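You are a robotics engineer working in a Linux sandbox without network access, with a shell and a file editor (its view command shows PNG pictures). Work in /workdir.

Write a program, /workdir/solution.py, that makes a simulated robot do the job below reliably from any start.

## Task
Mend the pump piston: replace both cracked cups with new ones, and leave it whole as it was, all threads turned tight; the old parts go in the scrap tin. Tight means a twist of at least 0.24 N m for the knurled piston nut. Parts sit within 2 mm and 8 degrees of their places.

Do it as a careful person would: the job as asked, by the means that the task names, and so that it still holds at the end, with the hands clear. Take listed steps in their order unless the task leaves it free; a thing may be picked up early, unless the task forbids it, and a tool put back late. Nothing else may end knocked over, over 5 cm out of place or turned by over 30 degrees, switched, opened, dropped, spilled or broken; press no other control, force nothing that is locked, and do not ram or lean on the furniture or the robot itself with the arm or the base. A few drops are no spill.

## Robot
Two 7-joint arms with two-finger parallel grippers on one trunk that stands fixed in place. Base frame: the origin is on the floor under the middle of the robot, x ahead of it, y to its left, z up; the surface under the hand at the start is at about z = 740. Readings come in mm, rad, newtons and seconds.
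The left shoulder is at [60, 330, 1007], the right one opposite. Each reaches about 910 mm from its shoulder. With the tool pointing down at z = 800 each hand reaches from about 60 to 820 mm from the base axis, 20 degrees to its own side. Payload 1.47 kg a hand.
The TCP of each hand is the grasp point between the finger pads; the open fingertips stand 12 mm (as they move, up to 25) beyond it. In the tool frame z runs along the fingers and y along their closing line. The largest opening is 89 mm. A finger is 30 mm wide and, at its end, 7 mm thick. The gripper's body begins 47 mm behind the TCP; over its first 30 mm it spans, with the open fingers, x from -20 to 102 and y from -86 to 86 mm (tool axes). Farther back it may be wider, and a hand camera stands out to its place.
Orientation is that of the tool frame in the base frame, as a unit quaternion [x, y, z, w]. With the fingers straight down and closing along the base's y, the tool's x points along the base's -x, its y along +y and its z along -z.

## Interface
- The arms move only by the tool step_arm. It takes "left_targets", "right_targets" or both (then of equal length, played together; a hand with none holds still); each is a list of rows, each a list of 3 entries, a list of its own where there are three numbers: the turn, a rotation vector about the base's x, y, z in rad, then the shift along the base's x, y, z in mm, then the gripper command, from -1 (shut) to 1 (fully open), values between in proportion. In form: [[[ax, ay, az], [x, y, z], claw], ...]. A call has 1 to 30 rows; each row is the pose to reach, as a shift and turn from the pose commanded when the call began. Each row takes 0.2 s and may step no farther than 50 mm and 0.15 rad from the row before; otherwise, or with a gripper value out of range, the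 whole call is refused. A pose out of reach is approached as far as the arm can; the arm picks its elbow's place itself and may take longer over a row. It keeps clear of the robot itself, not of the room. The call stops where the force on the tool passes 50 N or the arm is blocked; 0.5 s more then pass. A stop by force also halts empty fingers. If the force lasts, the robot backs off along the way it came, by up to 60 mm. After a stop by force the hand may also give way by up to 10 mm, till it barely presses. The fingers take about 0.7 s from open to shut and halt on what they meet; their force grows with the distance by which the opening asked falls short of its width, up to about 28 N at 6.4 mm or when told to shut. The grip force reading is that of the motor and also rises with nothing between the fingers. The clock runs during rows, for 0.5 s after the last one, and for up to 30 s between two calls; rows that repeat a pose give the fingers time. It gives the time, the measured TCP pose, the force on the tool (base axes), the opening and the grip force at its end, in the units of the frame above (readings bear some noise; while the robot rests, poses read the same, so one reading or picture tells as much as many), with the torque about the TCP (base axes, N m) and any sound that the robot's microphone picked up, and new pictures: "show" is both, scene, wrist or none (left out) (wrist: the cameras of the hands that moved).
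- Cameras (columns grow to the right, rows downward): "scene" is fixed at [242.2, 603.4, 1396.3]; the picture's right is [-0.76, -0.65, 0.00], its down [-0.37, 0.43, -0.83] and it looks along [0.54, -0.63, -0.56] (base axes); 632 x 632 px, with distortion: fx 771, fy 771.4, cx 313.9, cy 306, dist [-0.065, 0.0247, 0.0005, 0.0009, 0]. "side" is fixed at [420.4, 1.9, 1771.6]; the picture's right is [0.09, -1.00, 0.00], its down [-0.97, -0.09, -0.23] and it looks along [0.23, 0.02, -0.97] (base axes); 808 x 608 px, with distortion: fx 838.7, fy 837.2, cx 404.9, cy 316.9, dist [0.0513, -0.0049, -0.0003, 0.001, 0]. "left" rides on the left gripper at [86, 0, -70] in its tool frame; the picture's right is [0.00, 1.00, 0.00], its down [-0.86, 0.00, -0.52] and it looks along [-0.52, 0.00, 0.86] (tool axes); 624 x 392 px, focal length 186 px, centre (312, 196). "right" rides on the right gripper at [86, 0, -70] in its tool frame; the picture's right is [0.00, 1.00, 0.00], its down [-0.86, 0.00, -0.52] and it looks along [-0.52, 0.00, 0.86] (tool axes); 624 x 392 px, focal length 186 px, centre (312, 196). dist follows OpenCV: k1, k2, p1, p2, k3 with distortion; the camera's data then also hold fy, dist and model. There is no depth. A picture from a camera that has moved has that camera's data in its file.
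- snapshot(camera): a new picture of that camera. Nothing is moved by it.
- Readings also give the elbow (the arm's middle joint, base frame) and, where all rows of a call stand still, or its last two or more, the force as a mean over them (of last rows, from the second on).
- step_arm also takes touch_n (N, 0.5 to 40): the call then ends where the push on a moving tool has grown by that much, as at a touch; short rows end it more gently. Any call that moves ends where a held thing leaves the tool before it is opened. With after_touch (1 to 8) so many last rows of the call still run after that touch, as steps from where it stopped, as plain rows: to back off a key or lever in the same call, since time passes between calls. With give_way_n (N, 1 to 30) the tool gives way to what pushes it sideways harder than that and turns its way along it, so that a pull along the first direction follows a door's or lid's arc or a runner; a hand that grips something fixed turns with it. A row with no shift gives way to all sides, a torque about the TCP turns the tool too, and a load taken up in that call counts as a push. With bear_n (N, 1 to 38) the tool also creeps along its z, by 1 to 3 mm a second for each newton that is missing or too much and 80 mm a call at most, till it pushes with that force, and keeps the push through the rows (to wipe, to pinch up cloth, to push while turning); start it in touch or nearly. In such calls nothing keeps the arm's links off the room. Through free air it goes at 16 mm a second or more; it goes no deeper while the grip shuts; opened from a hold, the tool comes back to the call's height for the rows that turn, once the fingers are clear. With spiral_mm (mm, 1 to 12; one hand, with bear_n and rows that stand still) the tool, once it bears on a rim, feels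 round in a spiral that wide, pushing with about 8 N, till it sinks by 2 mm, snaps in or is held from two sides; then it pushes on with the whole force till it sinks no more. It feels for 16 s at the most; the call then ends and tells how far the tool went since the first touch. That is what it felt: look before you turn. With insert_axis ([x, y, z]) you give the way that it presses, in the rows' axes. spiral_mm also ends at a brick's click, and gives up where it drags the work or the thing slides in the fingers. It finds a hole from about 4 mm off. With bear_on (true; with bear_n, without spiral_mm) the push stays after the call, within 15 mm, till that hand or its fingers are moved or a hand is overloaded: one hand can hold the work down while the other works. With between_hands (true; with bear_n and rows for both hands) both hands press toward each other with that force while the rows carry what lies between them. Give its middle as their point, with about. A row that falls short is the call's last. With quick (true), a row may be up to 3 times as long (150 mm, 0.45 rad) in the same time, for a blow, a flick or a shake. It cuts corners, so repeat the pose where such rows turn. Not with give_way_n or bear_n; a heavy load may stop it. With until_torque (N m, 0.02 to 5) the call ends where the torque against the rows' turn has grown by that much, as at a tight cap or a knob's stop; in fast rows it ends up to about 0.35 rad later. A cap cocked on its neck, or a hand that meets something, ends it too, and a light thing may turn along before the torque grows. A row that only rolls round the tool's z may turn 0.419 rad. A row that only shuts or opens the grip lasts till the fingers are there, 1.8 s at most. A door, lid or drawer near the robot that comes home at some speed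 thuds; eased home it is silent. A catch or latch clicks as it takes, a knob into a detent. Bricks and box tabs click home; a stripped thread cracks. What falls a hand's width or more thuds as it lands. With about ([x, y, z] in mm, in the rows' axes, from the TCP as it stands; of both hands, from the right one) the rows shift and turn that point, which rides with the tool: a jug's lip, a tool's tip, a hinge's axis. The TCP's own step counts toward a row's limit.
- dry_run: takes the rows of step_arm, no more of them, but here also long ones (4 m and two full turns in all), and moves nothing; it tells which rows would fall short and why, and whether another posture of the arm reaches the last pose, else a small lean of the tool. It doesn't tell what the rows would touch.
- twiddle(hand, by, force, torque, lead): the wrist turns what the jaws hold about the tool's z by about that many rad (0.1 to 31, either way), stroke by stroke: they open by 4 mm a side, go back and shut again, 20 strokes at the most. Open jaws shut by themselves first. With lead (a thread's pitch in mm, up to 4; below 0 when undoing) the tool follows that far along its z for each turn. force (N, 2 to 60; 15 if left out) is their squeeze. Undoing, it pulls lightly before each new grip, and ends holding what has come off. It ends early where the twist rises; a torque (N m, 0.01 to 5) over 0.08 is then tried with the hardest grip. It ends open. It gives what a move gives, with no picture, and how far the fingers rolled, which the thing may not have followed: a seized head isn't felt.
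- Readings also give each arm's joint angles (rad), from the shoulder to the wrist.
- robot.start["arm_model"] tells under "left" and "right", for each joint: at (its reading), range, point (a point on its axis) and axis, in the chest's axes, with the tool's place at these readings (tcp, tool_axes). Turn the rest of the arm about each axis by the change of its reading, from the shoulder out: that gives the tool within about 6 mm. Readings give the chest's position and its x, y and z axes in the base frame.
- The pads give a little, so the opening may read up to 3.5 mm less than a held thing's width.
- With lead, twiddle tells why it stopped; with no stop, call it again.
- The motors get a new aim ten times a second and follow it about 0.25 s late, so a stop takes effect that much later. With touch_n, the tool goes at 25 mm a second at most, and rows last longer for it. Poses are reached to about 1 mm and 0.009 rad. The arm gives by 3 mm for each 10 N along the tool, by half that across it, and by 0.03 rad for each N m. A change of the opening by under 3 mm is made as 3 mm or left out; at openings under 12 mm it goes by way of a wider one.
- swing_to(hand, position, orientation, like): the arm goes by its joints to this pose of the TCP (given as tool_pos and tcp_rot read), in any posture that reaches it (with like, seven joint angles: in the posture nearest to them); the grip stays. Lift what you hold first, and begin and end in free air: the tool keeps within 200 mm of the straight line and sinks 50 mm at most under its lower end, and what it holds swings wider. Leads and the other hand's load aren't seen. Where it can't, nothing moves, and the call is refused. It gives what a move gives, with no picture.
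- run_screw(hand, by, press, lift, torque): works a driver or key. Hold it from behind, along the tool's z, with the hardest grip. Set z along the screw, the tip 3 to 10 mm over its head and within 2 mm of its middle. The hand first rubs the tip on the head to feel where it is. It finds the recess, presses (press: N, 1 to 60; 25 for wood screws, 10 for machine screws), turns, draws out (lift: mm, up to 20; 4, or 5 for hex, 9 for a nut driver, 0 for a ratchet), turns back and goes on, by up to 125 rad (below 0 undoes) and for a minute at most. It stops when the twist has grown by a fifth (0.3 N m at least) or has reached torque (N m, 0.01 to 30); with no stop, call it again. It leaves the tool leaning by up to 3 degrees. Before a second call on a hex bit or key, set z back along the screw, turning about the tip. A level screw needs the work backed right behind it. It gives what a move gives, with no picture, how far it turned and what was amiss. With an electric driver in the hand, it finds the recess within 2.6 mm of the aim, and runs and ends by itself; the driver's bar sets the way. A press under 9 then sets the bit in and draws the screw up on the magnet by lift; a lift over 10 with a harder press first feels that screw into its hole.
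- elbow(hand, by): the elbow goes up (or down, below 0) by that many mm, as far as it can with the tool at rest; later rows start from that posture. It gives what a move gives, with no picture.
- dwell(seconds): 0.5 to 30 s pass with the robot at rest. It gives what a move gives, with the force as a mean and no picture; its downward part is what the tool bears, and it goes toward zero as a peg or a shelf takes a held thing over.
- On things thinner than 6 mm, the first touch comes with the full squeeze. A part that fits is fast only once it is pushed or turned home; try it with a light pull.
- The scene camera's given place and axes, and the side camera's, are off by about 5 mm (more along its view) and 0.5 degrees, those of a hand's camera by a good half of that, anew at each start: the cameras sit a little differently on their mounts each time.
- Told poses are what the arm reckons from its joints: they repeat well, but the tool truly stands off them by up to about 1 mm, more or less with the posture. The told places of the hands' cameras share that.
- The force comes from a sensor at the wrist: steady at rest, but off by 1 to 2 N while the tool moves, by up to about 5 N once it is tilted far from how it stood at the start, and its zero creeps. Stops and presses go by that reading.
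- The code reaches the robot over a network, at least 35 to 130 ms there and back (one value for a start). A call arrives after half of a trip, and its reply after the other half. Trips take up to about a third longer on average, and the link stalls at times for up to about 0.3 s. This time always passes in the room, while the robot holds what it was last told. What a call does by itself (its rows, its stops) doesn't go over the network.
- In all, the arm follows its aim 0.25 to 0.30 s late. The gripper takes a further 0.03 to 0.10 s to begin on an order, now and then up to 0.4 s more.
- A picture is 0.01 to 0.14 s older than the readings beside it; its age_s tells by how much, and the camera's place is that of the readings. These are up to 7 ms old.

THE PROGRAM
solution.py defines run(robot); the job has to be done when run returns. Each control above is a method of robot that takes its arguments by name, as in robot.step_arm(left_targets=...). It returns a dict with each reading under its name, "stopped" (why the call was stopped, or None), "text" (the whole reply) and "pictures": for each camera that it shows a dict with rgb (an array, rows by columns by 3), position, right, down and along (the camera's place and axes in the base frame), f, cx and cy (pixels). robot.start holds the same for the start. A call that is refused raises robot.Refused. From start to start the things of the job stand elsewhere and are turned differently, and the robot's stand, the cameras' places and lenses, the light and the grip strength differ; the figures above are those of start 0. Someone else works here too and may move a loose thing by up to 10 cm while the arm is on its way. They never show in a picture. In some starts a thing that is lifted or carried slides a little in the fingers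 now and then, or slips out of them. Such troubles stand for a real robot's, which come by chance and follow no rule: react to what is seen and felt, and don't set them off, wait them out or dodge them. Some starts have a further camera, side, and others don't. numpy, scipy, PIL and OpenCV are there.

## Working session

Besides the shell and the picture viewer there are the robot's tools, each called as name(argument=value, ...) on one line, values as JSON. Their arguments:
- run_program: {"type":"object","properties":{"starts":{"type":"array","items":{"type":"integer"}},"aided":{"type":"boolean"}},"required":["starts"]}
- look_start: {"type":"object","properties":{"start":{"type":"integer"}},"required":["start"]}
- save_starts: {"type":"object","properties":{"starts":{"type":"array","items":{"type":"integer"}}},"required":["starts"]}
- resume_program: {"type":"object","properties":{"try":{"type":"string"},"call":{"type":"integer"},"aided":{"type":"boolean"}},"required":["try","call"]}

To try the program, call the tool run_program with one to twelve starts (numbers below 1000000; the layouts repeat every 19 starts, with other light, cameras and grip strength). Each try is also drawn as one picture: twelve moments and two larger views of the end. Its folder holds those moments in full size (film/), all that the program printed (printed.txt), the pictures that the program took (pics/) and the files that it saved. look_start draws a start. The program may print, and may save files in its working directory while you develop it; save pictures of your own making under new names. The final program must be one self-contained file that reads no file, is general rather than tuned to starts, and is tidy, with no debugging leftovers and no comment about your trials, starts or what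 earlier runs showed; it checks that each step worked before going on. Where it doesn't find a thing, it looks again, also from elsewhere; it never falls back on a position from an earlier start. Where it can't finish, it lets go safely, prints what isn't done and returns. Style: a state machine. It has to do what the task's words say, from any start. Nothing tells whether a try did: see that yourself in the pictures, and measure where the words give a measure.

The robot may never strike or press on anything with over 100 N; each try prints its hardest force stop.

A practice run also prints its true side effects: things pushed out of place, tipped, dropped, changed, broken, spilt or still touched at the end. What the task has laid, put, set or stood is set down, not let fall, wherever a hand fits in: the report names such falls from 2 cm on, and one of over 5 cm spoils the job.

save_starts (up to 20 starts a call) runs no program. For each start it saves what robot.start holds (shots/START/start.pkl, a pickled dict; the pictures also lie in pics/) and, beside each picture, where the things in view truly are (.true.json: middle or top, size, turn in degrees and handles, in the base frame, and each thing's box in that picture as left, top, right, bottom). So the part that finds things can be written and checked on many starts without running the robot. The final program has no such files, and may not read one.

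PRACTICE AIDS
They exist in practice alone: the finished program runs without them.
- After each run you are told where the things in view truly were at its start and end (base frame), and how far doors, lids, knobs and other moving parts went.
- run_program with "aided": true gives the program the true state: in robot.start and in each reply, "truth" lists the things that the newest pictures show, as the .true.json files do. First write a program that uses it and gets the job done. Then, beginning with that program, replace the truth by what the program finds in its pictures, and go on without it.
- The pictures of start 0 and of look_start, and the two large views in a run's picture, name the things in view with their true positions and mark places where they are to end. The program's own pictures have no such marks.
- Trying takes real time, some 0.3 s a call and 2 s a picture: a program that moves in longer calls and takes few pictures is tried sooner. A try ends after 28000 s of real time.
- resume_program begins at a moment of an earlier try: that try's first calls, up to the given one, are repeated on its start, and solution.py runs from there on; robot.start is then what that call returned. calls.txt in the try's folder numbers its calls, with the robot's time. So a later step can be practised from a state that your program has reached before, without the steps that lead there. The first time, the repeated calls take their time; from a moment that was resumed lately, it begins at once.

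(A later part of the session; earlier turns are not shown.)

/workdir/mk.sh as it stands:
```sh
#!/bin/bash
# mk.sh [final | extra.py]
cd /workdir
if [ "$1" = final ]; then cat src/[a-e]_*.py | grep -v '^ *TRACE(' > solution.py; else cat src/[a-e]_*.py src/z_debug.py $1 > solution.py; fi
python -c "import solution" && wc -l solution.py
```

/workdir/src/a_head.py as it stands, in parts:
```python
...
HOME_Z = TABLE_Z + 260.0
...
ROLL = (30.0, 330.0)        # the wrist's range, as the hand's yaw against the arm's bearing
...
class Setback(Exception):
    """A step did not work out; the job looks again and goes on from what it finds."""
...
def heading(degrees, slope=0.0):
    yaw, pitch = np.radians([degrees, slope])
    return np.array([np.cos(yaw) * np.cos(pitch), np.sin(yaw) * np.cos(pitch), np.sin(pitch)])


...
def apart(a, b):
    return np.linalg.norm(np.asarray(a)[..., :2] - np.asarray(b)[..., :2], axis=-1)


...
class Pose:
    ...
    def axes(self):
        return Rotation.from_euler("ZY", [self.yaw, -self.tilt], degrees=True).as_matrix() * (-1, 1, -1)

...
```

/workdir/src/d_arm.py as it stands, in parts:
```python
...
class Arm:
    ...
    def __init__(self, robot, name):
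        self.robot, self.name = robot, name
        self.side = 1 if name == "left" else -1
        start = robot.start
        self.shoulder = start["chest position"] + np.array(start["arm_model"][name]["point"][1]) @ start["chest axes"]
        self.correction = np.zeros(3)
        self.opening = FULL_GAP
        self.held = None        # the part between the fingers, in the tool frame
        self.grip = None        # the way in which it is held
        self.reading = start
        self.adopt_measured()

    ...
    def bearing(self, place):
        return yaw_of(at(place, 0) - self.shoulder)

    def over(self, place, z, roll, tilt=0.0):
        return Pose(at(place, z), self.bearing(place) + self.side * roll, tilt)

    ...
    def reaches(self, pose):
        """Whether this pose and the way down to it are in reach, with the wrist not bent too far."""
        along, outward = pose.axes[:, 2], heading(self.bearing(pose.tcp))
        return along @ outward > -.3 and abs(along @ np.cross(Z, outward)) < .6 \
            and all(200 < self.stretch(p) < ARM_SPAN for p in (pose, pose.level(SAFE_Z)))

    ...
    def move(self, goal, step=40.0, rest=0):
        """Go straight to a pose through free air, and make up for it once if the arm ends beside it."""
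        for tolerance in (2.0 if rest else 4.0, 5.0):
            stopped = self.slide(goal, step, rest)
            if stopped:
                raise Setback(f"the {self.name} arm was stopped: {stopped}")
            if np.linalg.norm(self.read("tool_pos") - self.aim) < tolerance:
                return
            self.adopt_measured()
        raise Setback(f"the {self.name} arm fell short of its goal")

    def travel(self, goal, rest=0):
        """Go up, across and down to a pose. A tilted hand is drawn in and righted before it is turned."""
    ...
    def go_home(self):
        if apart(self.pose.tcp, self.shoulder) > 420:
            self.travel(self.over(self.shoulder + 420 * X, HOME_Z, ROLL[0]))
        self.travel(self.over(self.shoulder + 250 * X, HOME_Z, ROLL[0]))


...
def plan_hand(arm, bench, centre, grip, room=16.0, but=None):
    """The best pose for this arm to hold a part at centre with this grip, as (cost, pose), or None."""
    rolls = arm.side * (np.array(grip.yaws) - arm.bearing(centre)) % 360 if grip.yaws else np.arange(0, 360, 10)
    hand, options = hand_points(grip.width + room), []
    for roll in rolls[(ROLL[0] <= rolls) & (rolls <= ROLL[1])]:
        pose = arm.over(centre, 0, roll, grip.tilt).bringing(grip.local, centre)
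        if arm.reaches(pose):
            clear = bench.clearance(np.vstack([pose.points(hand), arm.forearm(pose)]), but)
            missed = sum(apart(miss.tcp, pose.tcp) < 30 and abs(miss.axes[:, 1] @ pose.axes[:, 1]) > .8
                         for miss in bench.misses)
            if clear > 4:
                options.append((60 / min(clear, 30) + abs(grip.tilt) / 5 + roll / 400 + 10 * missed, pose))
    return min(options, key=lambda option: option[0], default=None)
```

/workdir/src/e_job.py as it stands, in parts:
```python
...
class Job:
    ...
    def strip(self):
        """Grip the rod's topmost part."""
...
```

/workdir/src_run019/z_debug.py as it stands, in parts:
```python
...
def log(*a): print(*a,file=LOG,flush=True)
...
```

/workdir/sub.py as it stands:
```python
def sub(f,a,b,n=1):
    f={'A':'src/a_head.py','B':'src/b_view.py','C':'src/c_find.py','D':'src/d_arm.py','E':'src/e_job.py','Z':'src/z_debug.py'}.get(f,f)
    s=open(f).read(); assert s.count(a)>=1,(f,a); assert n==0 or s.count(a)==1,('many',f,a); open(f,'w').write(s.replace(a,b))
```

```bash
cd /workdir && cat lg.sh; awk '$1>=385 && $1<=432 || /^==|^!!/ {print}' runs/021_start2/log.txt | awk 'f||$1==385{f=1;print}' | cut -c1-330 | head -70
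```

```text
#!/bin/bash
# lg.sh run from to : condensed log between calls
awk -v a=$2 -v b=$3 '{ if ($1 ~ /^[0-9]+$/) n=$1; if (n>=a && n<=b) print }' runs/$1/log.txt | sed -e 's/np.float64//g' -e 's/the force on the tool changed by as much as was asked/TOUCH/' -e 's/; the commanded pose is now the measured one//' -e "s/'//g" -e 's/\.0\b//g' -e 's/piston //g' -e 's/knurled //g'
 385 t=695.5 r step n9 d=[-270.1, -189.9, 0.0] w=0.09 p=[329.5, -200.2, 936.2] F=[0.2, -0.4, 0.0] Tz=0.0 g=63.6/0.0 J=[0.3, -0.6, 0.1, 2.6, 0.1, 1.1, -2.7] el=1281   
 386 t=696.5 r step n2 d=[0.0, 0.0, -6.0] w=0.00 p=[329.8, -200.2, 929.9] F=[0.2, -0.2, 0.0] Tz=0.01 g=63.6/0.1 J=[0.3, -0.6, 0.1, 2.7, 0.1, 1.0, -2.7] el=1283   
 387 look right 
 388 t=698.4 r step n1 d=[0.0, 0.0, 6.0] w=0.00 p=[329.8, -200.3, 936.7] F=[0.2, -0.5, 0.1] Tz=0.01 g=63.6/0.1 J=[0.3, -0.6, 0.1, 2.6, 0.1, 1.1, -2.7] el=1281   
 389 t=700.8 r step n9 d=[115.6, 295.1, 0.0] w=0.39 p=[445.1, 94.5, 936.0] F=[0.4, -0.6, 0.0] Tz=0.01 g=63.6/0.1 J=[0.5, 0.4, 0.4, 1.6, -0.1, 1.1, -2.5] el=1259   
 390 t=702.2 r step n1 d=[0.0, 0.0, 0.0] w=0.00 p=[445.2, 94.2, 936.2] F=[0.2, -0.4, -0.2] Tz=0.01 g=67.5/0.0 J=[0.5, 0.4, 0.4, 1.6, -0.1, 1.1, -2.5] el=1259   
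 391 look right 
 392 t=705.0 r step n6 d=[0.0, -0.0, -134.7] w=0.00 p=[445.2, 94.3, 801.3] F=[0.4, -0.4, 0.3] Tz=0.01 g=67.5/0.1 J=[0.5, 0.6, 0.3, 1.8, -0.2, 0.8, -2.5] el=1227   
 393 look right 
 394 t=708.9 r step n9 d=[-1.7, 0.1, -36.0] w=0.00 p=[444.3, 94.9, 765.4] F=[0.4, -0.2, 0.0] Tz=0.0 g=67.5/0.1 J=[0.6, 0.6, 0.3, 1.8, -0.3, 0.7, -2.4] el=1213 {'touch_n': 6}  
 395 t=710.7 r step n1 d=[0.0, 0.0, 0.0] w=0.00 p=[444.5, 94.8, 766.0] F=[0.2, -0.4, 2.7] Tz=0.01 g=47.7/9.6 J=[0.6, 0.6, 0.3, 1.8, -0.3, 0.7, -2.4] el=1213   
 396 t=711.8 r step n2 d=[0.0, 0.0, 30.0] w=0.00 p=[444.1, 94.6, 795.5] F=[0.0, -0.3, -0.2] Tz=0.0 g=47.7/9.1 J=[0.5, 0.6, 0.3, 1.8, -0.2, 0.8, -2.5] el=1225   
== fit [] owed 0 doubt None
 397 t=713.4 r step n4 d=[0.0, 0.0, 140.7] w=0.00 p=[443.7, 94.7, 936.5] F=[0.1, -0.4, -0.2] Tz=0.01 g=47.7/9.3 J=[0.5, 0.4, 0.4, 1.7, -0.2, 1.1, -2.5] el=1260   
 398 t=715.0 r step n5 d=[156.2, -105.3, 0.0] w=0.47 p=[599.6, -9.1, 936.2] F=[0.2, -0.2, 0.1] Tz=0.0 g=47.7/9.3 J=[0.4, 0.6, 0.2, 1.3, -0.1, 1.2, -2.4] el=1224   
 399 t=716.1 r step n2 d=[0.0, 0.0, -15.0] w=0.00 p=[600.3, -10.3, 920.8] F=[0.2, -0.3, 0.0] Tz=0.01 g=47.7/9.5 J=[0.4, 0.6, 0.2, 1.4, -0.1, 1.2, -2.4] el=1222   
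 400 t=720.3 r step n22 d=[0.0, 0.0, -65.8] w=0.00 p=[600.1, -9.8, 873.9] F=[1.7, 1.0, -0.9] Tz=0.01 g=47.7/9.4 J=[0.4, 0.6, 0.2, 1.4, -0.1, 1.1, -2.4] el=1213 {'touch_n': 4} stopped in row 18 (right hand): the force on the tool changed by as much as was asked; the commanded pose now lies on the row's line, as far along as  
 401 t=739.9 r step n3 d=[0.0, 0.0, 0.0] w=0.00 p=[602.5, -10.2, 836.9] F=[0.6, 0.7, 1.3] Tz=0.02 g=47.7/8.9 J=[0.4, 0.7, 0.2, 1.5, -0.2, 1.0, -2.4] el=1200 {'bear_n': 6, 'spiral_mm': 3} stopped in row 3 (right hand): it sank and bears again, or is held from two sides; the commanded pose is now the measured one ['the right tool 
 402 t=741.0 r step n2 d=[-2.4, 0.1, -2.6] w=0.01 p=[601.8, -10.4, 836.9] F=[1.9, 0.0, 3.7] Tz=0.03 g=47.7/10.1 J=[0.4, 0.7, 0.2, 1.5, -0.2, 1.0, -2.3] el=1203 {'touch_n': 7}  
 403 t=742.5 r step n1 d=[0.0, 0.0, 0.0] w=0.00 p=[601.6, -10.4, 836.8] F=[0.4, -0.3, 0.0] Tz=0.0 g=66.0/0.1 J=[0.4, 0.7, 0.2, 1.5, -0.2, 1.0, -2.3] el=1203   
 404 t=743.7 r step n3 d=[0.0, 0.0, 85.4] w=0.00 p=[599.9, -9.9, 918.3] F=[0.4, -0.5, -0.7] Tz=0.02 g=66.0/0.2 J=[0.4, 0.6, 0.2, 1.4, -0.1, 1.2, -2.4] el=1221   
 405 t=744.8 r step n2 d=[0.0, 0.0, 0.0] w=0.00 p=[600.3, -9.9, 918.7] F=[0.5, -0.3, -0.1] Tz=0.01 g=66.0/0.1 J=[0.4, 0.6, 0.2, 1.4, -0.1, 1.2, -2.4] el=1221   
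 406 look right 
== fetch ['cup'] owed 0 doubt None
 407 t=746.2 r step n1 d=[0.0, 0.0, 16.3] w=0.00 p=[599.8, -10.3, 935.2] F=[0.5, -0.3, -0.1] Tz=0.0 g=66.0/0.1 J=[0.4, 0.6, 0.2, 1.3, -0.1, 1.2, -2.4] el=1224   
 408 t=749.6 r step n9 d=[-120.2, -320.0, 64.0] w=0.36 p=[480.8, -329.4, 999.6] F=[0.3, -0.4, 0.1] Tz=0.0 g=66.0/0.1 J=[-0.0, -0.2, 0.0, 2.1, 0.0, 1.2, -2.6] el=1305   
 409 t=752.0 r step n5 d=[-170.0, 0.0, 0.0] w=0.00 p=[310.2, -330.2, 1000.5] F=[0.4, -0.1, -0.1] Tz=0.01 g=66.0/0.0 J=[-0.0, -0.8, -0.0, 2.6, 0.0, 1.4, -2.6] el=1247   
 410 t=755.5 l step n15 d=[88.6, -530.7, -64.0] w=0.57 p=[394.1, -169.3, 938.7] F=[0.1, -0.2, 0.6] Tz=0.03 g=52.5/0.0 J=[-1.2, -1.0, 1.9, 1.3, 0.4, 1.4, -1.6] el=1151   ['left hand out of reach, approached as far as the arm can: row 14 (row 14: the arm would meet the other arm; short by 32.0 mm and 0.035 rad)']
 411 t=756.4 l step n2 d=[4.4, -31.5, -2.7] w=0.03 p=[394.2, -168.9, 939.1] F=[0.3, -0.2, 0.5] Tz=0.03 g=52.5/0.1 J=[-1.2, -1.0, 1.9, 1.4, 0.4, 1.4, -1.6] el=1152   ['left hand out of reach, approached as far as the arm can: row 1 (row 1: the arm would meet the other arm; short by 32.0 mm and 0.017 rad)']
!! SETBACK the left arm fell short of its goal
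== recover ['cup'] owed 0 doubt None
 412 t=757.5 l step n2 d=[0.0, 0.0, 0.0] w=0.01 p=[394.0, -169.0, 939.0] F=[0.2, -0.2, 0.5] Tz=0.02 g=52.5/0.0 J=[-1.2, -1.0, 1.9, 1.3, 0.4, 1.4, -1.6] el=1151   
 413 look left 
== fetch ['cup'] owed 0 doubt None
 414 t=759.0 l step n2 d=[0.0, 0.0, 0.0] w=0.00 p=[393.9, -169.0, 939.0] F=[0.2, -0.2, 0.4] Tz=0.02 g=52.5/0.1 J=[-1.2, -1.0, 1.9, 1.3, 0.4, 1.4, -1.6] el=1151   
 415 t=761.1 l step n7 d=[-111.6, 166.5, 60.9] w=0.50 p=[281.7, -3.2, 999.6] F=[0.0, 0.1, 0.0] Tz=0.0 g=52.5/0.0 J=[-0.3, -0.6, 1.1, 2.2, 0.6, 1.3, -1.9] el=1260   
 416 t=763.4 l swin n1 d=[0.0, 0.0, 0.0] w=0.00 p=[282.9, -2.7, 1000.1] F=[-0.1, -0.3, -0.1] Tz=0.0 g=52.5/0.0 J=[1.0, -0.3, 0.0, 2.2, 0.0, 1.2, -1.4] el=1304 {'hand': 'left', 'position': [282.59416714725245, -2.375951459914745, 1000.0], 'like': [0.9803456911860782, 0.0, 0.0, 2.0943951023931953, 0.0, 1.3089969389957472, -1.42375
 417 t=765.2 l step n7 d=[114.6, -196.9, -64.1] w=0.52 p=[382.6, -173.8, 943.7] F=[0.1, -0.5, 0.0] Tz=0.01 g=52.5/0.1 J=[1.1, 0.6, 0.1, 1.3, -0.5, 1.4, -1.1] el=1224   ['left hand out of reach, approached as far as the arm can: row 6 (row 6: the arm would meet the other arm; short by 31.0 mm and 0.07 rad)']
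 418 t=766.1 l step n2 d=[14.9, -25.8, -7.7] w=0.07 p=[382.6, -173.6, 944.6] F=[0.2, -0.1, 0.4] Tz=0.01 g=52.5/0.1 J=[1.1, 0.6, 0.1, 1.3, -0.5, 1.4, -1.1] el=1224   ['left hand out of reach, approached as far as the arm can: row 1 (row 1: the arm would meet the other arm; short by 31.0 mm and 0.07 rad)']
!! SETBACK the left arm fell short of its goal
== recover ['cup'] owed 0 doubt None
 419 t=767.2 l step n2 d=[0.0, 0.0, 0.0] w=0.00 p=[382.6, -173.7, 944.6] F=[0.3, -0.2, 0.5] Tz=0.02 g=52.5/0.1 J=[1.1, 0.6, 0.1, 1.3, -0.5, 1.4, -1.1] el=1224   
 420 look left 
== fetch ['cup'] owed 0 doubt None
 421 t=768.5 l step n2 d=[15.3, -26.7, -8.6] w=0.07 p=[382.5, -173.7, 944.6] F=[0.2, -0.2, 0.5] Tz=0.01 g=52.5/0.1 J=[1.1, 0.6, 0.1, 1.3, -0.5, 1.4, -1.1] el=1224   ['left hand out of reach, approached as far as the arm can: row 1 (row 1: the arm would meet the other arm; short by 32.0 mm and 0.07 rad)']
 422 t=769.4 l step n2 d=[15.4, -26.6, -8.6] w=0.07 p=[382.5, -173.7, 944.6] F=[0.2, -0.2, 0.5] Tz=0.02 g=52.5/0.1 J=[1.1, 0.6, 0.1, 1.3, -0.5, 1.4, -1.1] el=1224   ['left hand out of reach, approached as far as the arm can: row 1 (row 1: the arm would meet the other arm; short by 32.0 mm and 0.07 rad)']
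!! SETBACK the left arm fell short of its goal
== recover ['cup'] owed 0 doubt None
 423 t=770.5 l step n2 d=[0.0, 0.0, 0.0] w=0.00 p=[382.5, -173.8, 944.6] F=[0.2, -0.2, 0.5] Tz=0.02 g=52.5/0.0 J=[1.1, 0.6, 0.1, 1.3, -0.5, 1.4, -1.1] el=1222   
 424 look left 
== fetch ['cup'] owed 0 doubt None
 425 t=771.8 l step n2 d=[15.4, -26.6, -8.6] w=0.07 p=[382.6, -173.8, 944.6] F=[0.2, -0.3, 0.4] Tz=0.02 g=52.5/0.0 J=[1.1, 0.6, 0.1, 1.3, -0.5, 1.4, -1.1] el=1222   ['left hand out of reach, approached as far as the arm can: row 1 (row 1: the arm would meet the other arm; short by 32.0 mm and 0.07 rad)']
 426 t=772.7 l step n2 d=[15.3, -26.5, -8.6] w=0.07 p=[382.6, -173.8, 944.6] F=[0.1, -0.3, 0.4] Tz=0.02 g=52.5/0.0 J=[1.1, 0.6, 0.1, 1.3, -0.5, 1.4, -1.1] el=1222   ['left hand out of reach, approached as far as the arm can: row 1 (row 1: the arm would meet the other arm; short by 32.0 mm and 0.07 rad)']
!! SETBACK the left arm fell short of its goal
== recover ['cup'] owed 0 doubt None
 427 t=773.8 l step n2 d=[0.0, 0.0, 0.0] w=0.01 p=[382.7, -173.6, 944.4] F=[0.2, -0.3, 0.4] Tz=0.01 g=52.5/0.0 J=[1.1, 0.6, 0.1, 1.3, -0.5, 1.4, -1.1] el=1225   
 428 look left 
== fetch ['cup'] owed 0 doubt None
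 429 t=775.3 l step n2 d=[15.3, -26.2, -8.6] w=0.07 p=[383.6, -174.0, 944.5] F=[0.2, -0.2, 0.4] Tz=0.02 g=52.5/0.1 J=[1.1, 0.6, 0.1, 1.3, -0.5, 1.4, -1.1] el=1224   ['left hand out of reach, approached as far as the arm can: row 1 (row 1: the arm would meet the other arm; short by 30.0 mm and 0.07 rad)']
 430 t=776.2 l step n2 d=[14.3, -26.0, -8.5] w=0.07 p=[383.5, -174.0, 944.5] F=[0.2, -0.2, 0.4] Tz=0.02 g=52.5/0.1 J=[1.1, 0.6, 0.1, 1.3, -0.5, 1.4, -1.1] el=1224   ['left hand out of reach, approached as far as the arm can: row 1 (row 1: the arm would meet the other arm; short by 31.0 mm and 0.07 rad)']
!! SETBACK the left arm fell short of its goal
== recover ['cup'] owed 0 doubt None
 431 t=777.8 l step n2 d=[0.0, 0.0, 0.0] w=0.00 p=[383.5, -174.8, 944.0] F=[0.3, 0.0, 0.4] Tz=0.0 g=52.5/0.1 J=[1.4, 0.6, -0.4, 1.3, -0.2, 1.4, -1.2] el=1219   
 432 look left 
== fetch ['cup'] owed 0 doubt None
!! SETBACK the left arm fell short of its goal
== recover ['cup'] owed 0 doubt None
== fetch ['cup'] owed 0 doubt None
!! SETBACK the left arm fell short of its goal
== recover ['cup'] owed 0 doubt None
```

```bash
cd /workdir && python - <<'EOF'
import glob,re,numpy as np
for d in sorted(glob.glob('runs/01[3-9]_*/log.txt'))+sorted(glob.glob('runs/02*/log.txt')):
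    best=(1e9,None); meet=0
    for l in open(d):
        m=re.match(r'\s*(\d+) t=\S+ ([lr]) step .*? p=\[([^\]]*)\]',l)
        if not m: continue
        p=np.array(eval(m.group(3))); home=np.array([310,-330 if m.group(2)=='l' else 330])
        dd=np.linalg.norm(p[:2]-home)
        if dd<best[0]: best=(round(dd),m.group(1),m.group(2),p.round().tolist())
        meet+='meet' in l
    print(d.split('/')[1],best,meet)
EOF
```

```text
013_start0 (311, '196', 'l', [541.0, -122.0, 936.0]) 0
013_start2 (327, '240', 'r', [461.0, 40.0, 796.0]) 0
014_start1 (459, '3', 'r', [371.0, -125.0, 1137.0]) 0
014_start3 (473, '1', 'l', [366.0, 139.0, 1102.0]) 0
014_start4 (479, '91', 'r', [649.0, -9.0, 896.0]) 0
014_start5 (401, '1', 'l', [386.0, 63.0, 1140.0]) 0
015_start2 (220, '263', 'l', [474.0, -183.0, 936.0]) 0
015_start9 (229, '362', 'r', [481.0, 178.0, 936.0]) 0
016_start20 (246, '204', 'l', [438.0, -120.0, 936.0]) 0
016_start22 (283, '282', 'r', [521.0, 142.0, 936.0]) 0
016_start23 (310, '270', 'r', [518.0, 100.0, 936.0]) 0
016_start24 (337, '184', 'r', [509.0, 58.0, 795.0]) 0
016_start25 (257, '243', 'l', [519.0, -180.0, 936.0]) 0
016_start26 (247, '212', 'l', [440.0, -120.0, 937.0]) 0
016_start34 (300, '177', 'r', [419.0, 50.0, 936.0]) 0
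016_start35 (339, '132', 'r', [540.0, 81.0, 936.0]) 0
017_start26 (247, '200', 'l', [440.0, -120.0, 937.0]) 0
017_start35 (333, '336', 'l', [524.0, -75.0, 942.0]) 0
018_start2 (318, '62', 'r', [380.0, 20.0, 936.0]) 0
019_start19 (326, '132', 'l', [520.0, -80.0, 936.0]) 0
019_start21 (326, '243', 'r', [459.0, 40.0, 936.0]) 0
019_start27 (342, '202', 'r', [521.0, 61.0, 936.0]) 0
019_start28 (315, '177', 'r', [526.0, 101.0, 936.0]) 0
019_start29 (360, '178', 'r', [506.0, 27.0, 936.0]) 0
019_start30 (324, '215', 'r', [502.0, 68.0, 936.0]) 0
019_start31 (255, '233', 'l', [500.0, -160.0, 936.0]) 0
019_start32 (346, '238', 'r', [500.0, 41.0, 935.0]) 0
019_start33 (339, '132', 'l', [540.0, -80.0, 936.0]) 0
019_start36 (228, '216', 'r', [445.0, 146.0, 936.0]) 0
019_start37 (330, '195', 'l', [500.0, -60.0, 803.0]) 0
019_start54 (339, '137', 'r', [539.0, 80.0, 935.0]) 0
020_start4 (480, '124', 'r', [649.0, -10.0, 936.0]) 0
021_start14 (165, '379', 'r', [455.0, 251.0, 805.0]) 0
021_start2 (132, '338', 'l', [407.0, -241.0, 808.0]) 26
021_start9 (227, '383', 'r', [479.0, 178.0, 936.0]) 0
```

```bash
cd /workdir && python - <<'EOF'
from sub import sub
sub('D','''        self.correction = np.zeros(3)
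''','''        self.home = self.over(self.shoulder + 250 * X, HOME_Z, ROLL[0])
        self.correction = np.zeros(3)
''')
sub('D','''        self.reading = start
''','''        self.unreached = []     # goals of which it has fallen short
        self.reading = start
''')
sub('D','''        self.travel(self.over(self.shoulder + 250 * X, HOME_Z, ROLL[0]))
''','''        self.travel(self.home)
''')
sub('D','''        """Whether this pose and the way down to it are in reach, with the wrist not bent too far."""
        along, outward = pose.axes[:, 2], heading(self.bearing(pose.tcp))
        return along @ outward > -.3 and abs(along @ np.cross(Z, outward)) < .6 \\
''','''        """Whether this pose and the way down to it are in reach, easy on the wrist and clear of the resting arm."""
        along, outward = pose.axes[:, 2], heading(self.bearing(pose.tcp))
        return along @ outward > -.3 and abs(along @ np.cross(Z, outward)) < .6 \\
            and apart(pose.tcp, self.home.tcp * (1, -1, 1)) > 205 \\
''')
sub('D','''        raise Setback(f"the {self.name} arm fell short of its goal")
''','''        self.unreached.append(goal)
        raise Setback(f"the {self.name} arm fell short of its goal")
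''')
sub('D','''                         for miss in bench.misses)
''','''                         for miss in bench.misses)
            missed += sum(1 + (abs(goal.yaw - pose.yaw) < 45) for goal in arm.unreached
                          if apart(goal.tcp, pose.tcp) < 30)
''')
EOF
grep -n "BENCH" runs/021_start14/log.txt | sed -n '60,75p' | cut -c1-420; python - <<'EOF'
import re
for l in open('/workdir/runs/021_start14/log.txt'):
    if l.startswith(('==','!!','  PICK')): print(l.strip()[:170])
EOF
```

```text
435:  BENCH ([678.8, -139.2], 90) [('cup', 267.8, -564.4, 0.0, 0.38, 0.13), ('cup', 691.2, 59.3, 1.0, 0.82, 0.41), ('cracked cup', 680.8, -179.3, 1.0, 0.73, 1.0), ('nut', 379.0, 119.4, -0.0, 0.4, 1.0), ('follower', 433.7, 27.6, -0.0, 0.62, 1.0), ('spacer', 580.9, 285.9, 0.0, 0.53, 1.0), ('cup', 458.7, 253.0, 1.0, 0.75, 0.75), ('cracked cup', 680.4, -99.1, 1.0, 0.73, 0.37)] 2.7s
438:  BENCH ([678.8, -139.2], 90) [('cup', 267.8, -564.4, 0.0, 0.38, 0.13), ('cup', 691.2, 59.3, 1.0, 0.82, 0.41), ('cracked cup', 680.8, -179.3, 1.0, 0.73, 1.0), ('nut', 379.0, 119.4, -0.0, 0.4, 1.0), ('follower', 433.7, 27.6, -0.0, 0.62, 1.0), ('spacer', 580.9, 285.9, 0.0, 0.53, 1.0), ('cup', 458.7, 253.0, 1.0, 0.75, 0.75), ('cracked cup', 680.4, -99.1, 1.0, 0.73, 0.37)] 1.8s
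445:  BENCH ([678.8, -139.2], 90) [('cup', 267.8, -564.4, 0.0, 0.38, 0.13), ('cup', 691.2, 59.3, 1.0, 0.82, 0.41), ('cracked cup', 680.8, -179.3, 1.0, 0.73, 1.0), ('nut', 379.0, 119.4, -0.0, 0.4, 1.0), ('follower', 433.7, 27.6, -0.0, 0.62, 1.0), ('spacer', 580.9, 285.9, 0.0, 0.53, 1.0), ('cup', 458.7, 253.0, 1.0, 0.75, 0.75), ('cracked cup', 680.4, -99.1, 1.0, 0.73, 0.37)] 2.4s
448:  BENCH ([678.8, -139.2], 90) [('cup', 267.8, -564.4, 0.0, 0.38, 0.13), ('cup', 691.2, 59.3, 1.0, 0.82, 0.41), ('cracked cup', 680.8, -179.3, 1.0, 0.73, 1.0), ('follower', 433.7, 27.6, -0.0, 0.62, 1.0), ('spacer', 580.9, 285.9, 0.0, 0.53, 1.0), ('cup', 458.7, 253.0, 1.0, 0.75, 0.75), ('cracked cup', 680.4, -99.1, 1.0, 0.73, 0.37), ('nut', 379.2, 118.3, -0.0, 0.42, 0.45)] 1.9s
457:  BENCH ([678.8, -139.2], 90) [('cup', 267.8, -564.4, 0.0, 0.38, 0.13), ('cup', 691.2, 59.3, 1.0, 0.82, 0.41), ('cracked cup', 680.8, -179.3, 1.0, 0.73, 1.0), ('follower', 433.7, 27.6, -0.0, 0.62, 1.0), ('spacer', 580.9, 285.9, 0.0, 0.53, 1.0), ('cup', 458.7, 253.0, 1.0, 0.75, 0.75), ('cracked cup', 680.4, -99.1, 1.0, 0.73, 0.37)] 1.0s
465:  BENCH ([678.8, -139.2], 90) [('cup', 267.8, -564.4, 0.0, 0.38, 0.13), ('cup', 691.2, 59.3, 1.0, 0.82, 0.41), ('cracked cup', 680.8, -179.3, 1.0, 0.73, 1.0), ('follower', 433.7, 27.6, -0.0, 0.62, 1.0), ('spacer', 580.9, 285.9, 0.0, 0.53, 1.0), ('cup', 458.7, 253.0, 1.0, 0.75, 0.75), ('cracked cup', 680.4, -99.1, 1.0, 0.73, 0.37)] 0.8s
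474:  BENCH ([678.8, -139.2], 90) [('cup', 267.8, -564.4, 0.0, 0.38, 0.13), ('cup', 691.2, 59.3, 1.0, 0.82, 0.41), ('cracked cup', 680.8, -179.3, 1.0, 0.73, 1.0), ('follower', 433.7, 27.6, -0.0, 0.62, 1.0), ('spacer', 580.9, 285.9, 0.0, 0.53, 1.0), ('cup', 458.7, 253.0, 1.0, 0.75, 0.75), ('cracked cup', 680.4, -99.1, 1.0, 0.73, 0.37), ('nut', 401.6, -11.9, 1.0, 0.83, 0.42)] 0.8s
480:  BENCH ([678.8, -139.2], 90) [('cup', 267.8, -564.4, 0.0, 0.38, 0.13), ('cup', 691.2, 59.3, 1.0, 0.82, 0.41), ('cracked cup', 680.8, -179.3, 1.0, 0.73, 1.0), ('follower', 433.7, 27.6, -0.0, 0.62, 1.0), ('spacer', 580.9, 285.9, 0.0, 0.53, 1.0), ('cup', 458.7, 253.0, 1.0, 0.75, 0.75), ('cracked cup', 680.4, -99.1, 1.0, 0.73, 0.37), ('nut', 401.6, -11.9, 1.0, 0.83, 0.42)] 1.0s
483:  BENCH ([678.8, -139.2], 90) [('cup', 267.8, -564.4, 0.0, 0.38, 0.13), ('cup', 691.2, 59.3, 1.0, 0.82, 0.41), ('cracked cup', 680.8, -179.3, 1.0, 0.73, 1.0), ('follower', 433.7, 27.6, -0.0, 0.62, 1.0), ('cup', 458.7, 253.0, 1.0, 0.75, 0.75), ('cracked cup', 680.4, -99.1, 1.0, 0.73, 0.37), ('nut', 401.6, -11.9, 1.0, 0.83, 0.42), ('spacer', 580.7, 285.8, 0.0, 0.72, 0.75)] 0.5s
492:  BENCH ([678.8, -139.2], 90) [('cup', 267.8, -564.4, 0.0, 0.38, 0.13), ('cup', 691.2, 59.3, 1.0, 0.82, 0.41), ('cracked cup', 680.8, -179.3, 1.0, 0.73, 1.0), ('follower', 433.7, 27.6, -0.0, 0.62, 1.0), ('cup', 458.7, 253.0, 1.0, 0.75, 0.75), ('cracked cup', 680.4, -99.1, 1.0, 0.73, 0.37), ('nut', 401.6, -11.9, 1.0, 0.83, 0.42)] 0.1s
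498:  BENCH ([678.8, -139.2], 90) [('cup', 267.8, -564.4, 0.0, 0.38, 0.13), ('cup', 691.2, 59.3, 1.0, 0.82, 0.41), ('cracked cup', 680.8, -179.3, 1.0, 0.73, 1.0), ('follower', 433.7, 27.6, -0.0, 0.62, 1.0), ('cup', 458.7, 253.0, 1.0, 0.75, 0.75), ('cracked cup', 680.4, -99.1, 1.0, 0.73, 0.37), ('nut', 401.6, -11.9, 1.0, 0.83, 0.42), ('spacer', 575.3, 284.3, -1.0, 0.72, 0.72)] 0.2s
508:  BENCH ([678.8, -139.2], 90) [('cup', 267.8, -564.4, 0.0, 0.38, 0.13), ('cup', 691.2, 59.3, 1.0, 0.82, 0.41), ('cracked cup', 680.8, -179.3, 1.0, 0.73, 1.0), ('follower', 433.7, 27.6, -0.0, 0.62, 1.0), ('cup', 458.7, 253.0, 1.0, 0.75, 0.75), ('cracked cup', 680.4, -99.1, 1.0, 0.73, 0.37), ('nut', 401.6, -11.9, 1.0, 0.83, 0.42), ('spacer', 575.3, 284.3, -1.0, 0.72, 1.0)] 0.7s
511:  BENCH ([678.8, -139.2], 90) [('cup', 267.8, -564.4, 0.0, 0.38, 0.13), ('cup', 691.2, 59.3, 1.0, 0.82, 0.41), ('cracked cup', 680.8, -179.3, 1.0, 0.73, 1.0), ('follower', 433.7, 27.6, -0.0, 0.62, 1.0), ('cracked cup', 680.4, -99.1, 1.0, 0.73, 0.37), ('nut', 401.6, -11.9, 1.0, 0.83, 0.42), ('spacer', 575.3, 284.3, -1.0, 0.72, 1.0), ('cup', 459.9, 253.9, 1.0, 0.77, 0.77)] 0.8s
522:  BENCH ([678.8, -139.2], 90) [('cup', 267.8, -564.4, 0.0, 0.38, 0.13), ('cup', 691.2, 59.3, 1.0, 0.82, 0.41), ('cracked cup', 680.8, -179.3, 1.0, 0.73, 1.0), ('follower', 433.7, 27.6, -0.0, 0.62, 1.0), ('cracked cup', 680.4, -99.1, 1.0, 0.73, 0.37), ('nut', 401.6, -11.9, 1.0, 0.83, 0.42), ('spacer', 575.3, 284.3, -1.0, 0.72, 1.0)] 0.7s
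529:  BENCH ([678.8, -139.2], 90) [('cup', 267.8, -564.4, 0.0, 0.38, 0.13), ('cup', 691.2, 59.3, 1.0, 0.82, 0.41), ('cracked cup', 680.8, -179.3, 1.0, 0.73, 1.0), ('follower', 433.7, 27.6, -0.0, 0.62, 1.0), ('cracked cup', 680.4, -99.1, 1.0, 0.73, 0.37), ('nut', 401.6, -11.9, 1.0, 0.83, 0.42), ('spacer', 575.3, 284.3, -1.0, 0.72, 1.0), ('cup', 449.4, 209.9, 1.0, 0.78, 0.78)] 0.6s
536:  BENCH ([678.8, -139.2], 90) [('cup', 267.8, -564.4, 0.0, 0.38, 0.13), ('cup', 691.2, 59.3, 1.0, 0.82, 0.41), ('cracked cup', 680.8, -179.3, 1.0, 0.73, 1.0), ('follower', 433.7, 27.6, -0.0, 0.62, 1.0), ('cracked cup', 680.4, -99.1, 1.0, 0.73, 0.37), ('nut', 401.6, -11.9, 1.0, 0.83, 0.42), ('spacer', 575.3, 284.3, -1.0, 0.72, 1.0), ('cup', 449.4, 209.9, 1.0, 0.78, 0.78)] 2.3s
== survey ['cracked cup', 'spacer', 'cracked cup', 'follower', 'nut'] owed 0 doubt None
== find_rod ['cracked cup', 'spacer', 'cracked cup', 'follower', 'nut'] owed 0 doubt None
== unscrew ['cracked cup', 'spacer', 'cracked cup', 'follower', 'nut'] owed 0 doubt None
== lift_off ['cracked cup', 'spacer', 'cracked cup', 'follower'] owed 0 doubt nut
== park ['cracked cup', 'spacer', 'cracked cup', 'follower'] owed 0 doubt nut
== strip ['cracked cup', 'spacer', 'cracked cup', 'follower'] owed 0 doubt None
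== lift_off ['cracked cup', 'spacer', 'cracked cup'] owed 0 doubt follower
== park ['cracked cup', 'spacer', 'cracked cup'] owed 0 doubt follower
== strip ['cracked cup', 'spacer', 'cracked cup'] owed 0 doubt None
== lift_off ['cracked cup', 'spacer'] owed 1 doubt cracked cup
== put_in_tin ['cracked cup', 'spacer'] owed 1 doubt cracked cup
== park ['cracked cup', 'spacer'] owed 1 doubt cracked cup
== scrap ['cracked cup', 'spacer'] owed 1 doubt None
PICK cracked cup [540.5, -79.3, 747.5] [0.0, 0.0, 1.0] 0.78 TRUE cracked cup [540.0, -80.0, 747.0] tilt 0 yaw -115.0 z [740.0, 755.0]
== put_in_tin ['cracked cup', 'spacer'] owed 1 doubt None
== strip ['cracked cup', 'spacer'] owed 0 doubt None
== lift_off ['cracked cup'] owed 0 doubt spacer
== park ['cracked cup'] owed 0 doubt spacer
== strip ['cracked cup'] owed 0 doubt None
== lift_off [] owed 1 doubt cracked cup
== put_in_tin [] owed 1 doubt cracked cup
== park [] owed 1 doubt cracked cup
== scrap [] owed 1 doubt None
PICK cracked cup [540.8, -79.9, 747.5] [0.0, 0.0, 1.0] 0.77 TRUE cracked cup [540.0, -80.0, 747.0] tilt 0 yaw -116.0 z [740.0, 755.0]
== put_in_tin [] owed 1 doubt None
== FLIP nut [440.3, 118.9, 747.5] [0.0, 0.0, 1.0] ('right', 30, -85, np.float64(-30.262888564434974))
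PICK nut [439.4, 120.9, 747.5] [0.0, 0.0, 1.0] 0.52 TRUE knurled piston nut [440.0, 120.0, 747.0] tilt 0 yaw -165.0 z [740.0, 755.0]
== park [] owed 0 doubt None
== FLIP follower [461.6, 19.7, 751.5] [0.0, 0.0, 1.0] ('left', 30, -85, np.float64(42.298761897757295))
PICK follower [461.5, 20.6, 751.5] [0.0, 0.0, 1.0] 0.86 TRUE piston follower [461.0, 20.0, 751.0] tilt 0 yaw -115.0 z [740.0, 763.0]
!! SETBACK the follower slipped out of the left hand
== recover [] owed 0 doubt None
== FLIP follower [464.0, 15.4, 751.5] [0.0, 0.0, 1.0] ('left', 30, -85, np.float64(32.08346998112331))
PICK follower [464.0, 15.4, 751.5] [0.0, 0.0, 1.0] 0.82 TRUE piston follower [464.0, 15.0, 751.0] tilt 0 yaw -112.0 z [740.0, 763.0]
== park [] owed 0 doubt None
== FLIP spacer [560.8, 260.5, 751.5] [0.0, 0.0, 1.0] ('left', 30, -85, np.float64(52.09919404897853))
PICK spacer [561.1, 261.0, 751.5] [0.0, 0.0, 1.0] 0.66 TRUE piston spacer [561.0, 260.0, 751.0] tilt 0 yaw -86.0 z [740.0, 763.0]
== park [] owed 0 doubt None
== FLIP cup [446.5, 230.7, 747.5] [0.0, 0.0, 1.0] ('right', 30, -85, np.float64(25.425236085217982))
PICK cup [447.4, 231.4, 747.5] [0.0, 0.0, 1.0] 0.79 TRUE new cup [446.0, 231.0, 747.0] tilt 0 yaw -40.0 z [740.0, 755.0]
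== park [] owed 0 doubt None
== FLIP nut [379.0, 119.4, 757.6] [0.09, -1.0, -0.0] ('right', 0, -55, np.float64(-85.0))
PICK nut [379.2, 118.3, 757.6] [0.09, -1.0, -0.0] 0.42 TRUE knurled piston nut [379.0, 119.0, 758.0] tilt 90 yaw -175.0 z [733.0, 783.0]
== park [] owed 0 doubt None
!! SETBACK the nut slipped out of the right hand
!! SETBACK the nut slipped out of the right hand
== recover [] owed 0 doubt None
== FLIP nut [680.4, -99.1, 751.5] [0.0, 0.0, 1.0] None
== FLIP follower [433.7, 27.6, 757.6] [-0.08, 0.95, -0.31] ('left', 0, -55, np.float64(95.0))
== FLIP follower [433.7, 27.6, 757.6] [-0.08, 0.95, -0.31] None
== FLIP spacer [580.9, 285.9, 759.2] [-0.71, 0.71, 0.0] ('left', 0, -55, np.float64(135.0))
PICK spacer [580.7, 285.8, 759.2] [-0.71, 0.71, 0.0] 0.72 TRUE piston spacer [582.0, 285.0, 759.0] tilt 90 yaw 44.0 z [732.0, 785.0]
== park [] owed 0 doubt None
== FLIP cup [458.7, 253.0, 747.5] [0.0, 0.0, 1.0] ('right', 30, -85, np.float64(25.64120306292135))
PICK cup [459.9, 253.9, 747.5] [0.0, 0.0, 1.0] 0.77 TRUE new cup [459.0, 253.0, 747.0] tilt 0 yaw -148.0 z [740.0, 755.0]
== park [] owed 0 doubt None
== fetch [] owed 0 doubt None
PICK cup [450.4, 210.2, 747.5] [0.0, 0.0, 1.0] 0.85 TRUE new cup [450.0, 210.0, 747.0] tilt 0 yaw 81.0 z [740.0, 755.0]
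== fit [] owed 0 doubt None
== fetch ['cup'] owed 0 doubt None
PICK spacer [576.9, 284.5, 751.5] [-0.0, -0.0, -1.0] 0.66 TRUE piston spacer [576.0, 284.0, 751.0] tilt 180 yaw 81.0 z [740.0, 763.0]
== park ['cup'] owed 0 doubt None
== fetch ['cup'] owed 0 doubt None
PICK spacer [557.7, 281.0, 759.2] [0.71, -0.71, -0.0] 0.74 TRUE piston spacer [558.0, 281.0, 759.0] tilt 90 yaw -135.0 z [732.0, 785.0]
== park ['cup'] owed 0 doubt None
== fetch ['cup'] owed 0 doubt None
PICK spacer [557.5, 283.2, 751.5] [0.0, 0.0, 1.0] 0.76 TRUE piston spacer [557.0, 283.0, 751.0] tilt 0 yaw -99.0 z [740.0, 763.0]
== fit ['cup'] owed 0 doubt None
== fetch ['cup', 'spacer'] owed 0 doubt None
PICK cup [692.5, 59.3, 747.5] [0.0, 0.0, 1.0] 0.85 TRUE new cup [692.0, 59.0, 747.0] tilt 0 yaw -92.0 z [740.0, 755.0]
== fit ['cup', 'spacer'] owed 0 doubt None
== fetch ['cup', 'spacer', 'cup'] owed 0 doubt None
== fetch ['cup', 'spacer', 'cup'] owed 0 doubt None
PICK follower [434.5, 27.3, 757.6] [-0.08, 0.95, -0.31] 0.70 TRUE piston follower [434.0, 27.0, 757.0] tilt 108 yaw 47.0 z [730.0, 784.0]
== park ['cup', 'spacer', 'cup'] owed 0 doubt None
== fetch ['cup', 'spacer', 'cup'] owed 0 doubt None
PICK follower [442.6, 144.9, 751.5] [0.0, 0.0, 1.0] 0.83 TRUE piston follower [442.0, 145.0, 751.0] tilt 0 yaw -69.0 z [740.0, 763.0]
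== fit ['cup', 'spacer', 'cup'] owed 0 doubt None
!! SETBACK the follower slipped out of the left hand
== recover ['cup', 'spacer', 'cup'] owed 0 doubt follower
== fetch ['cup', 'spacer', 'cup'] owed 0 doubt None
PICK follower [447.5, 72.7, 751.5] [-0.0, -0.0, -1.0] 0.82 TRUE piston follower [447.0, 73.0, 751.0] tilt 180 yaw 75.0 z [740.0, 763.0]
== park ['cup', 'spacer', 'cup'] owed 0 doubt None
== fetch ['cup', 'spacer', 'cup'] owed 0 doubt None
PICK follower [435.5, 165.5, 757.6] [0.25, 0.92, -0.31] 0.66 TRUE piston follower [436.0, 165.0, 757.0] tilt 108 yaw -1.0 z [728.0, 786.0]
== park ['cup', 'spacer', 'cup'] owed 0 doubt None
== fetch ['cup', 'spacer', 'cup'] owed 0 doubt None
PICK follower [440.4, 143.4, 751.5] [0.0, 0.0, 1.0] 0.83 TRUE piston follower [440.0, 143.0, 751.0] tilt 0 yaw -35.0 z [740.0, 763.0]
== fit ['cup', 'spacer', 'cup'] owed 0 doubt None
== fetch ['cup', 'spacer', 'cup', 'follower'] owed 0 doubt None
PICK nut [401.7, -13.1, 747.5] [0.0, 0.0, 1.0] 0.80 TRUE knurled piston nut [402.0, -13.0, 747.0] tilt 0 yaw 84.0 z [740.0, 755.0]
== fit ['cup', 'spacer', 'cup', 'follower'] owed 0 doubt None
== screw_on ['cup', 'spacer', 'cup', 'follower', 'nut'] owed 0 doubt None
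== tighten ['cup', 'spacer', 'cup', 'follower', 'nut'] owed 0 doubt None
== inspect ['cup', 'spacer', 'cup', 'follower', 'nut'] owed 0 doubt None
== withdraw ['cup', 'spacer', 'cup', 'follower', 'nut'] owed 0 doubt None
```

```bash
cd /workdir && ./mk.sh final && awk 'length>120{print "LONG",NR}' solution.py; grep -c TRACE solution.py; md5sum solution.py
```

```text
1539 solution.py
0
73b94301d3bc1ba234c3bb2ee6f23f82  solution.py
```

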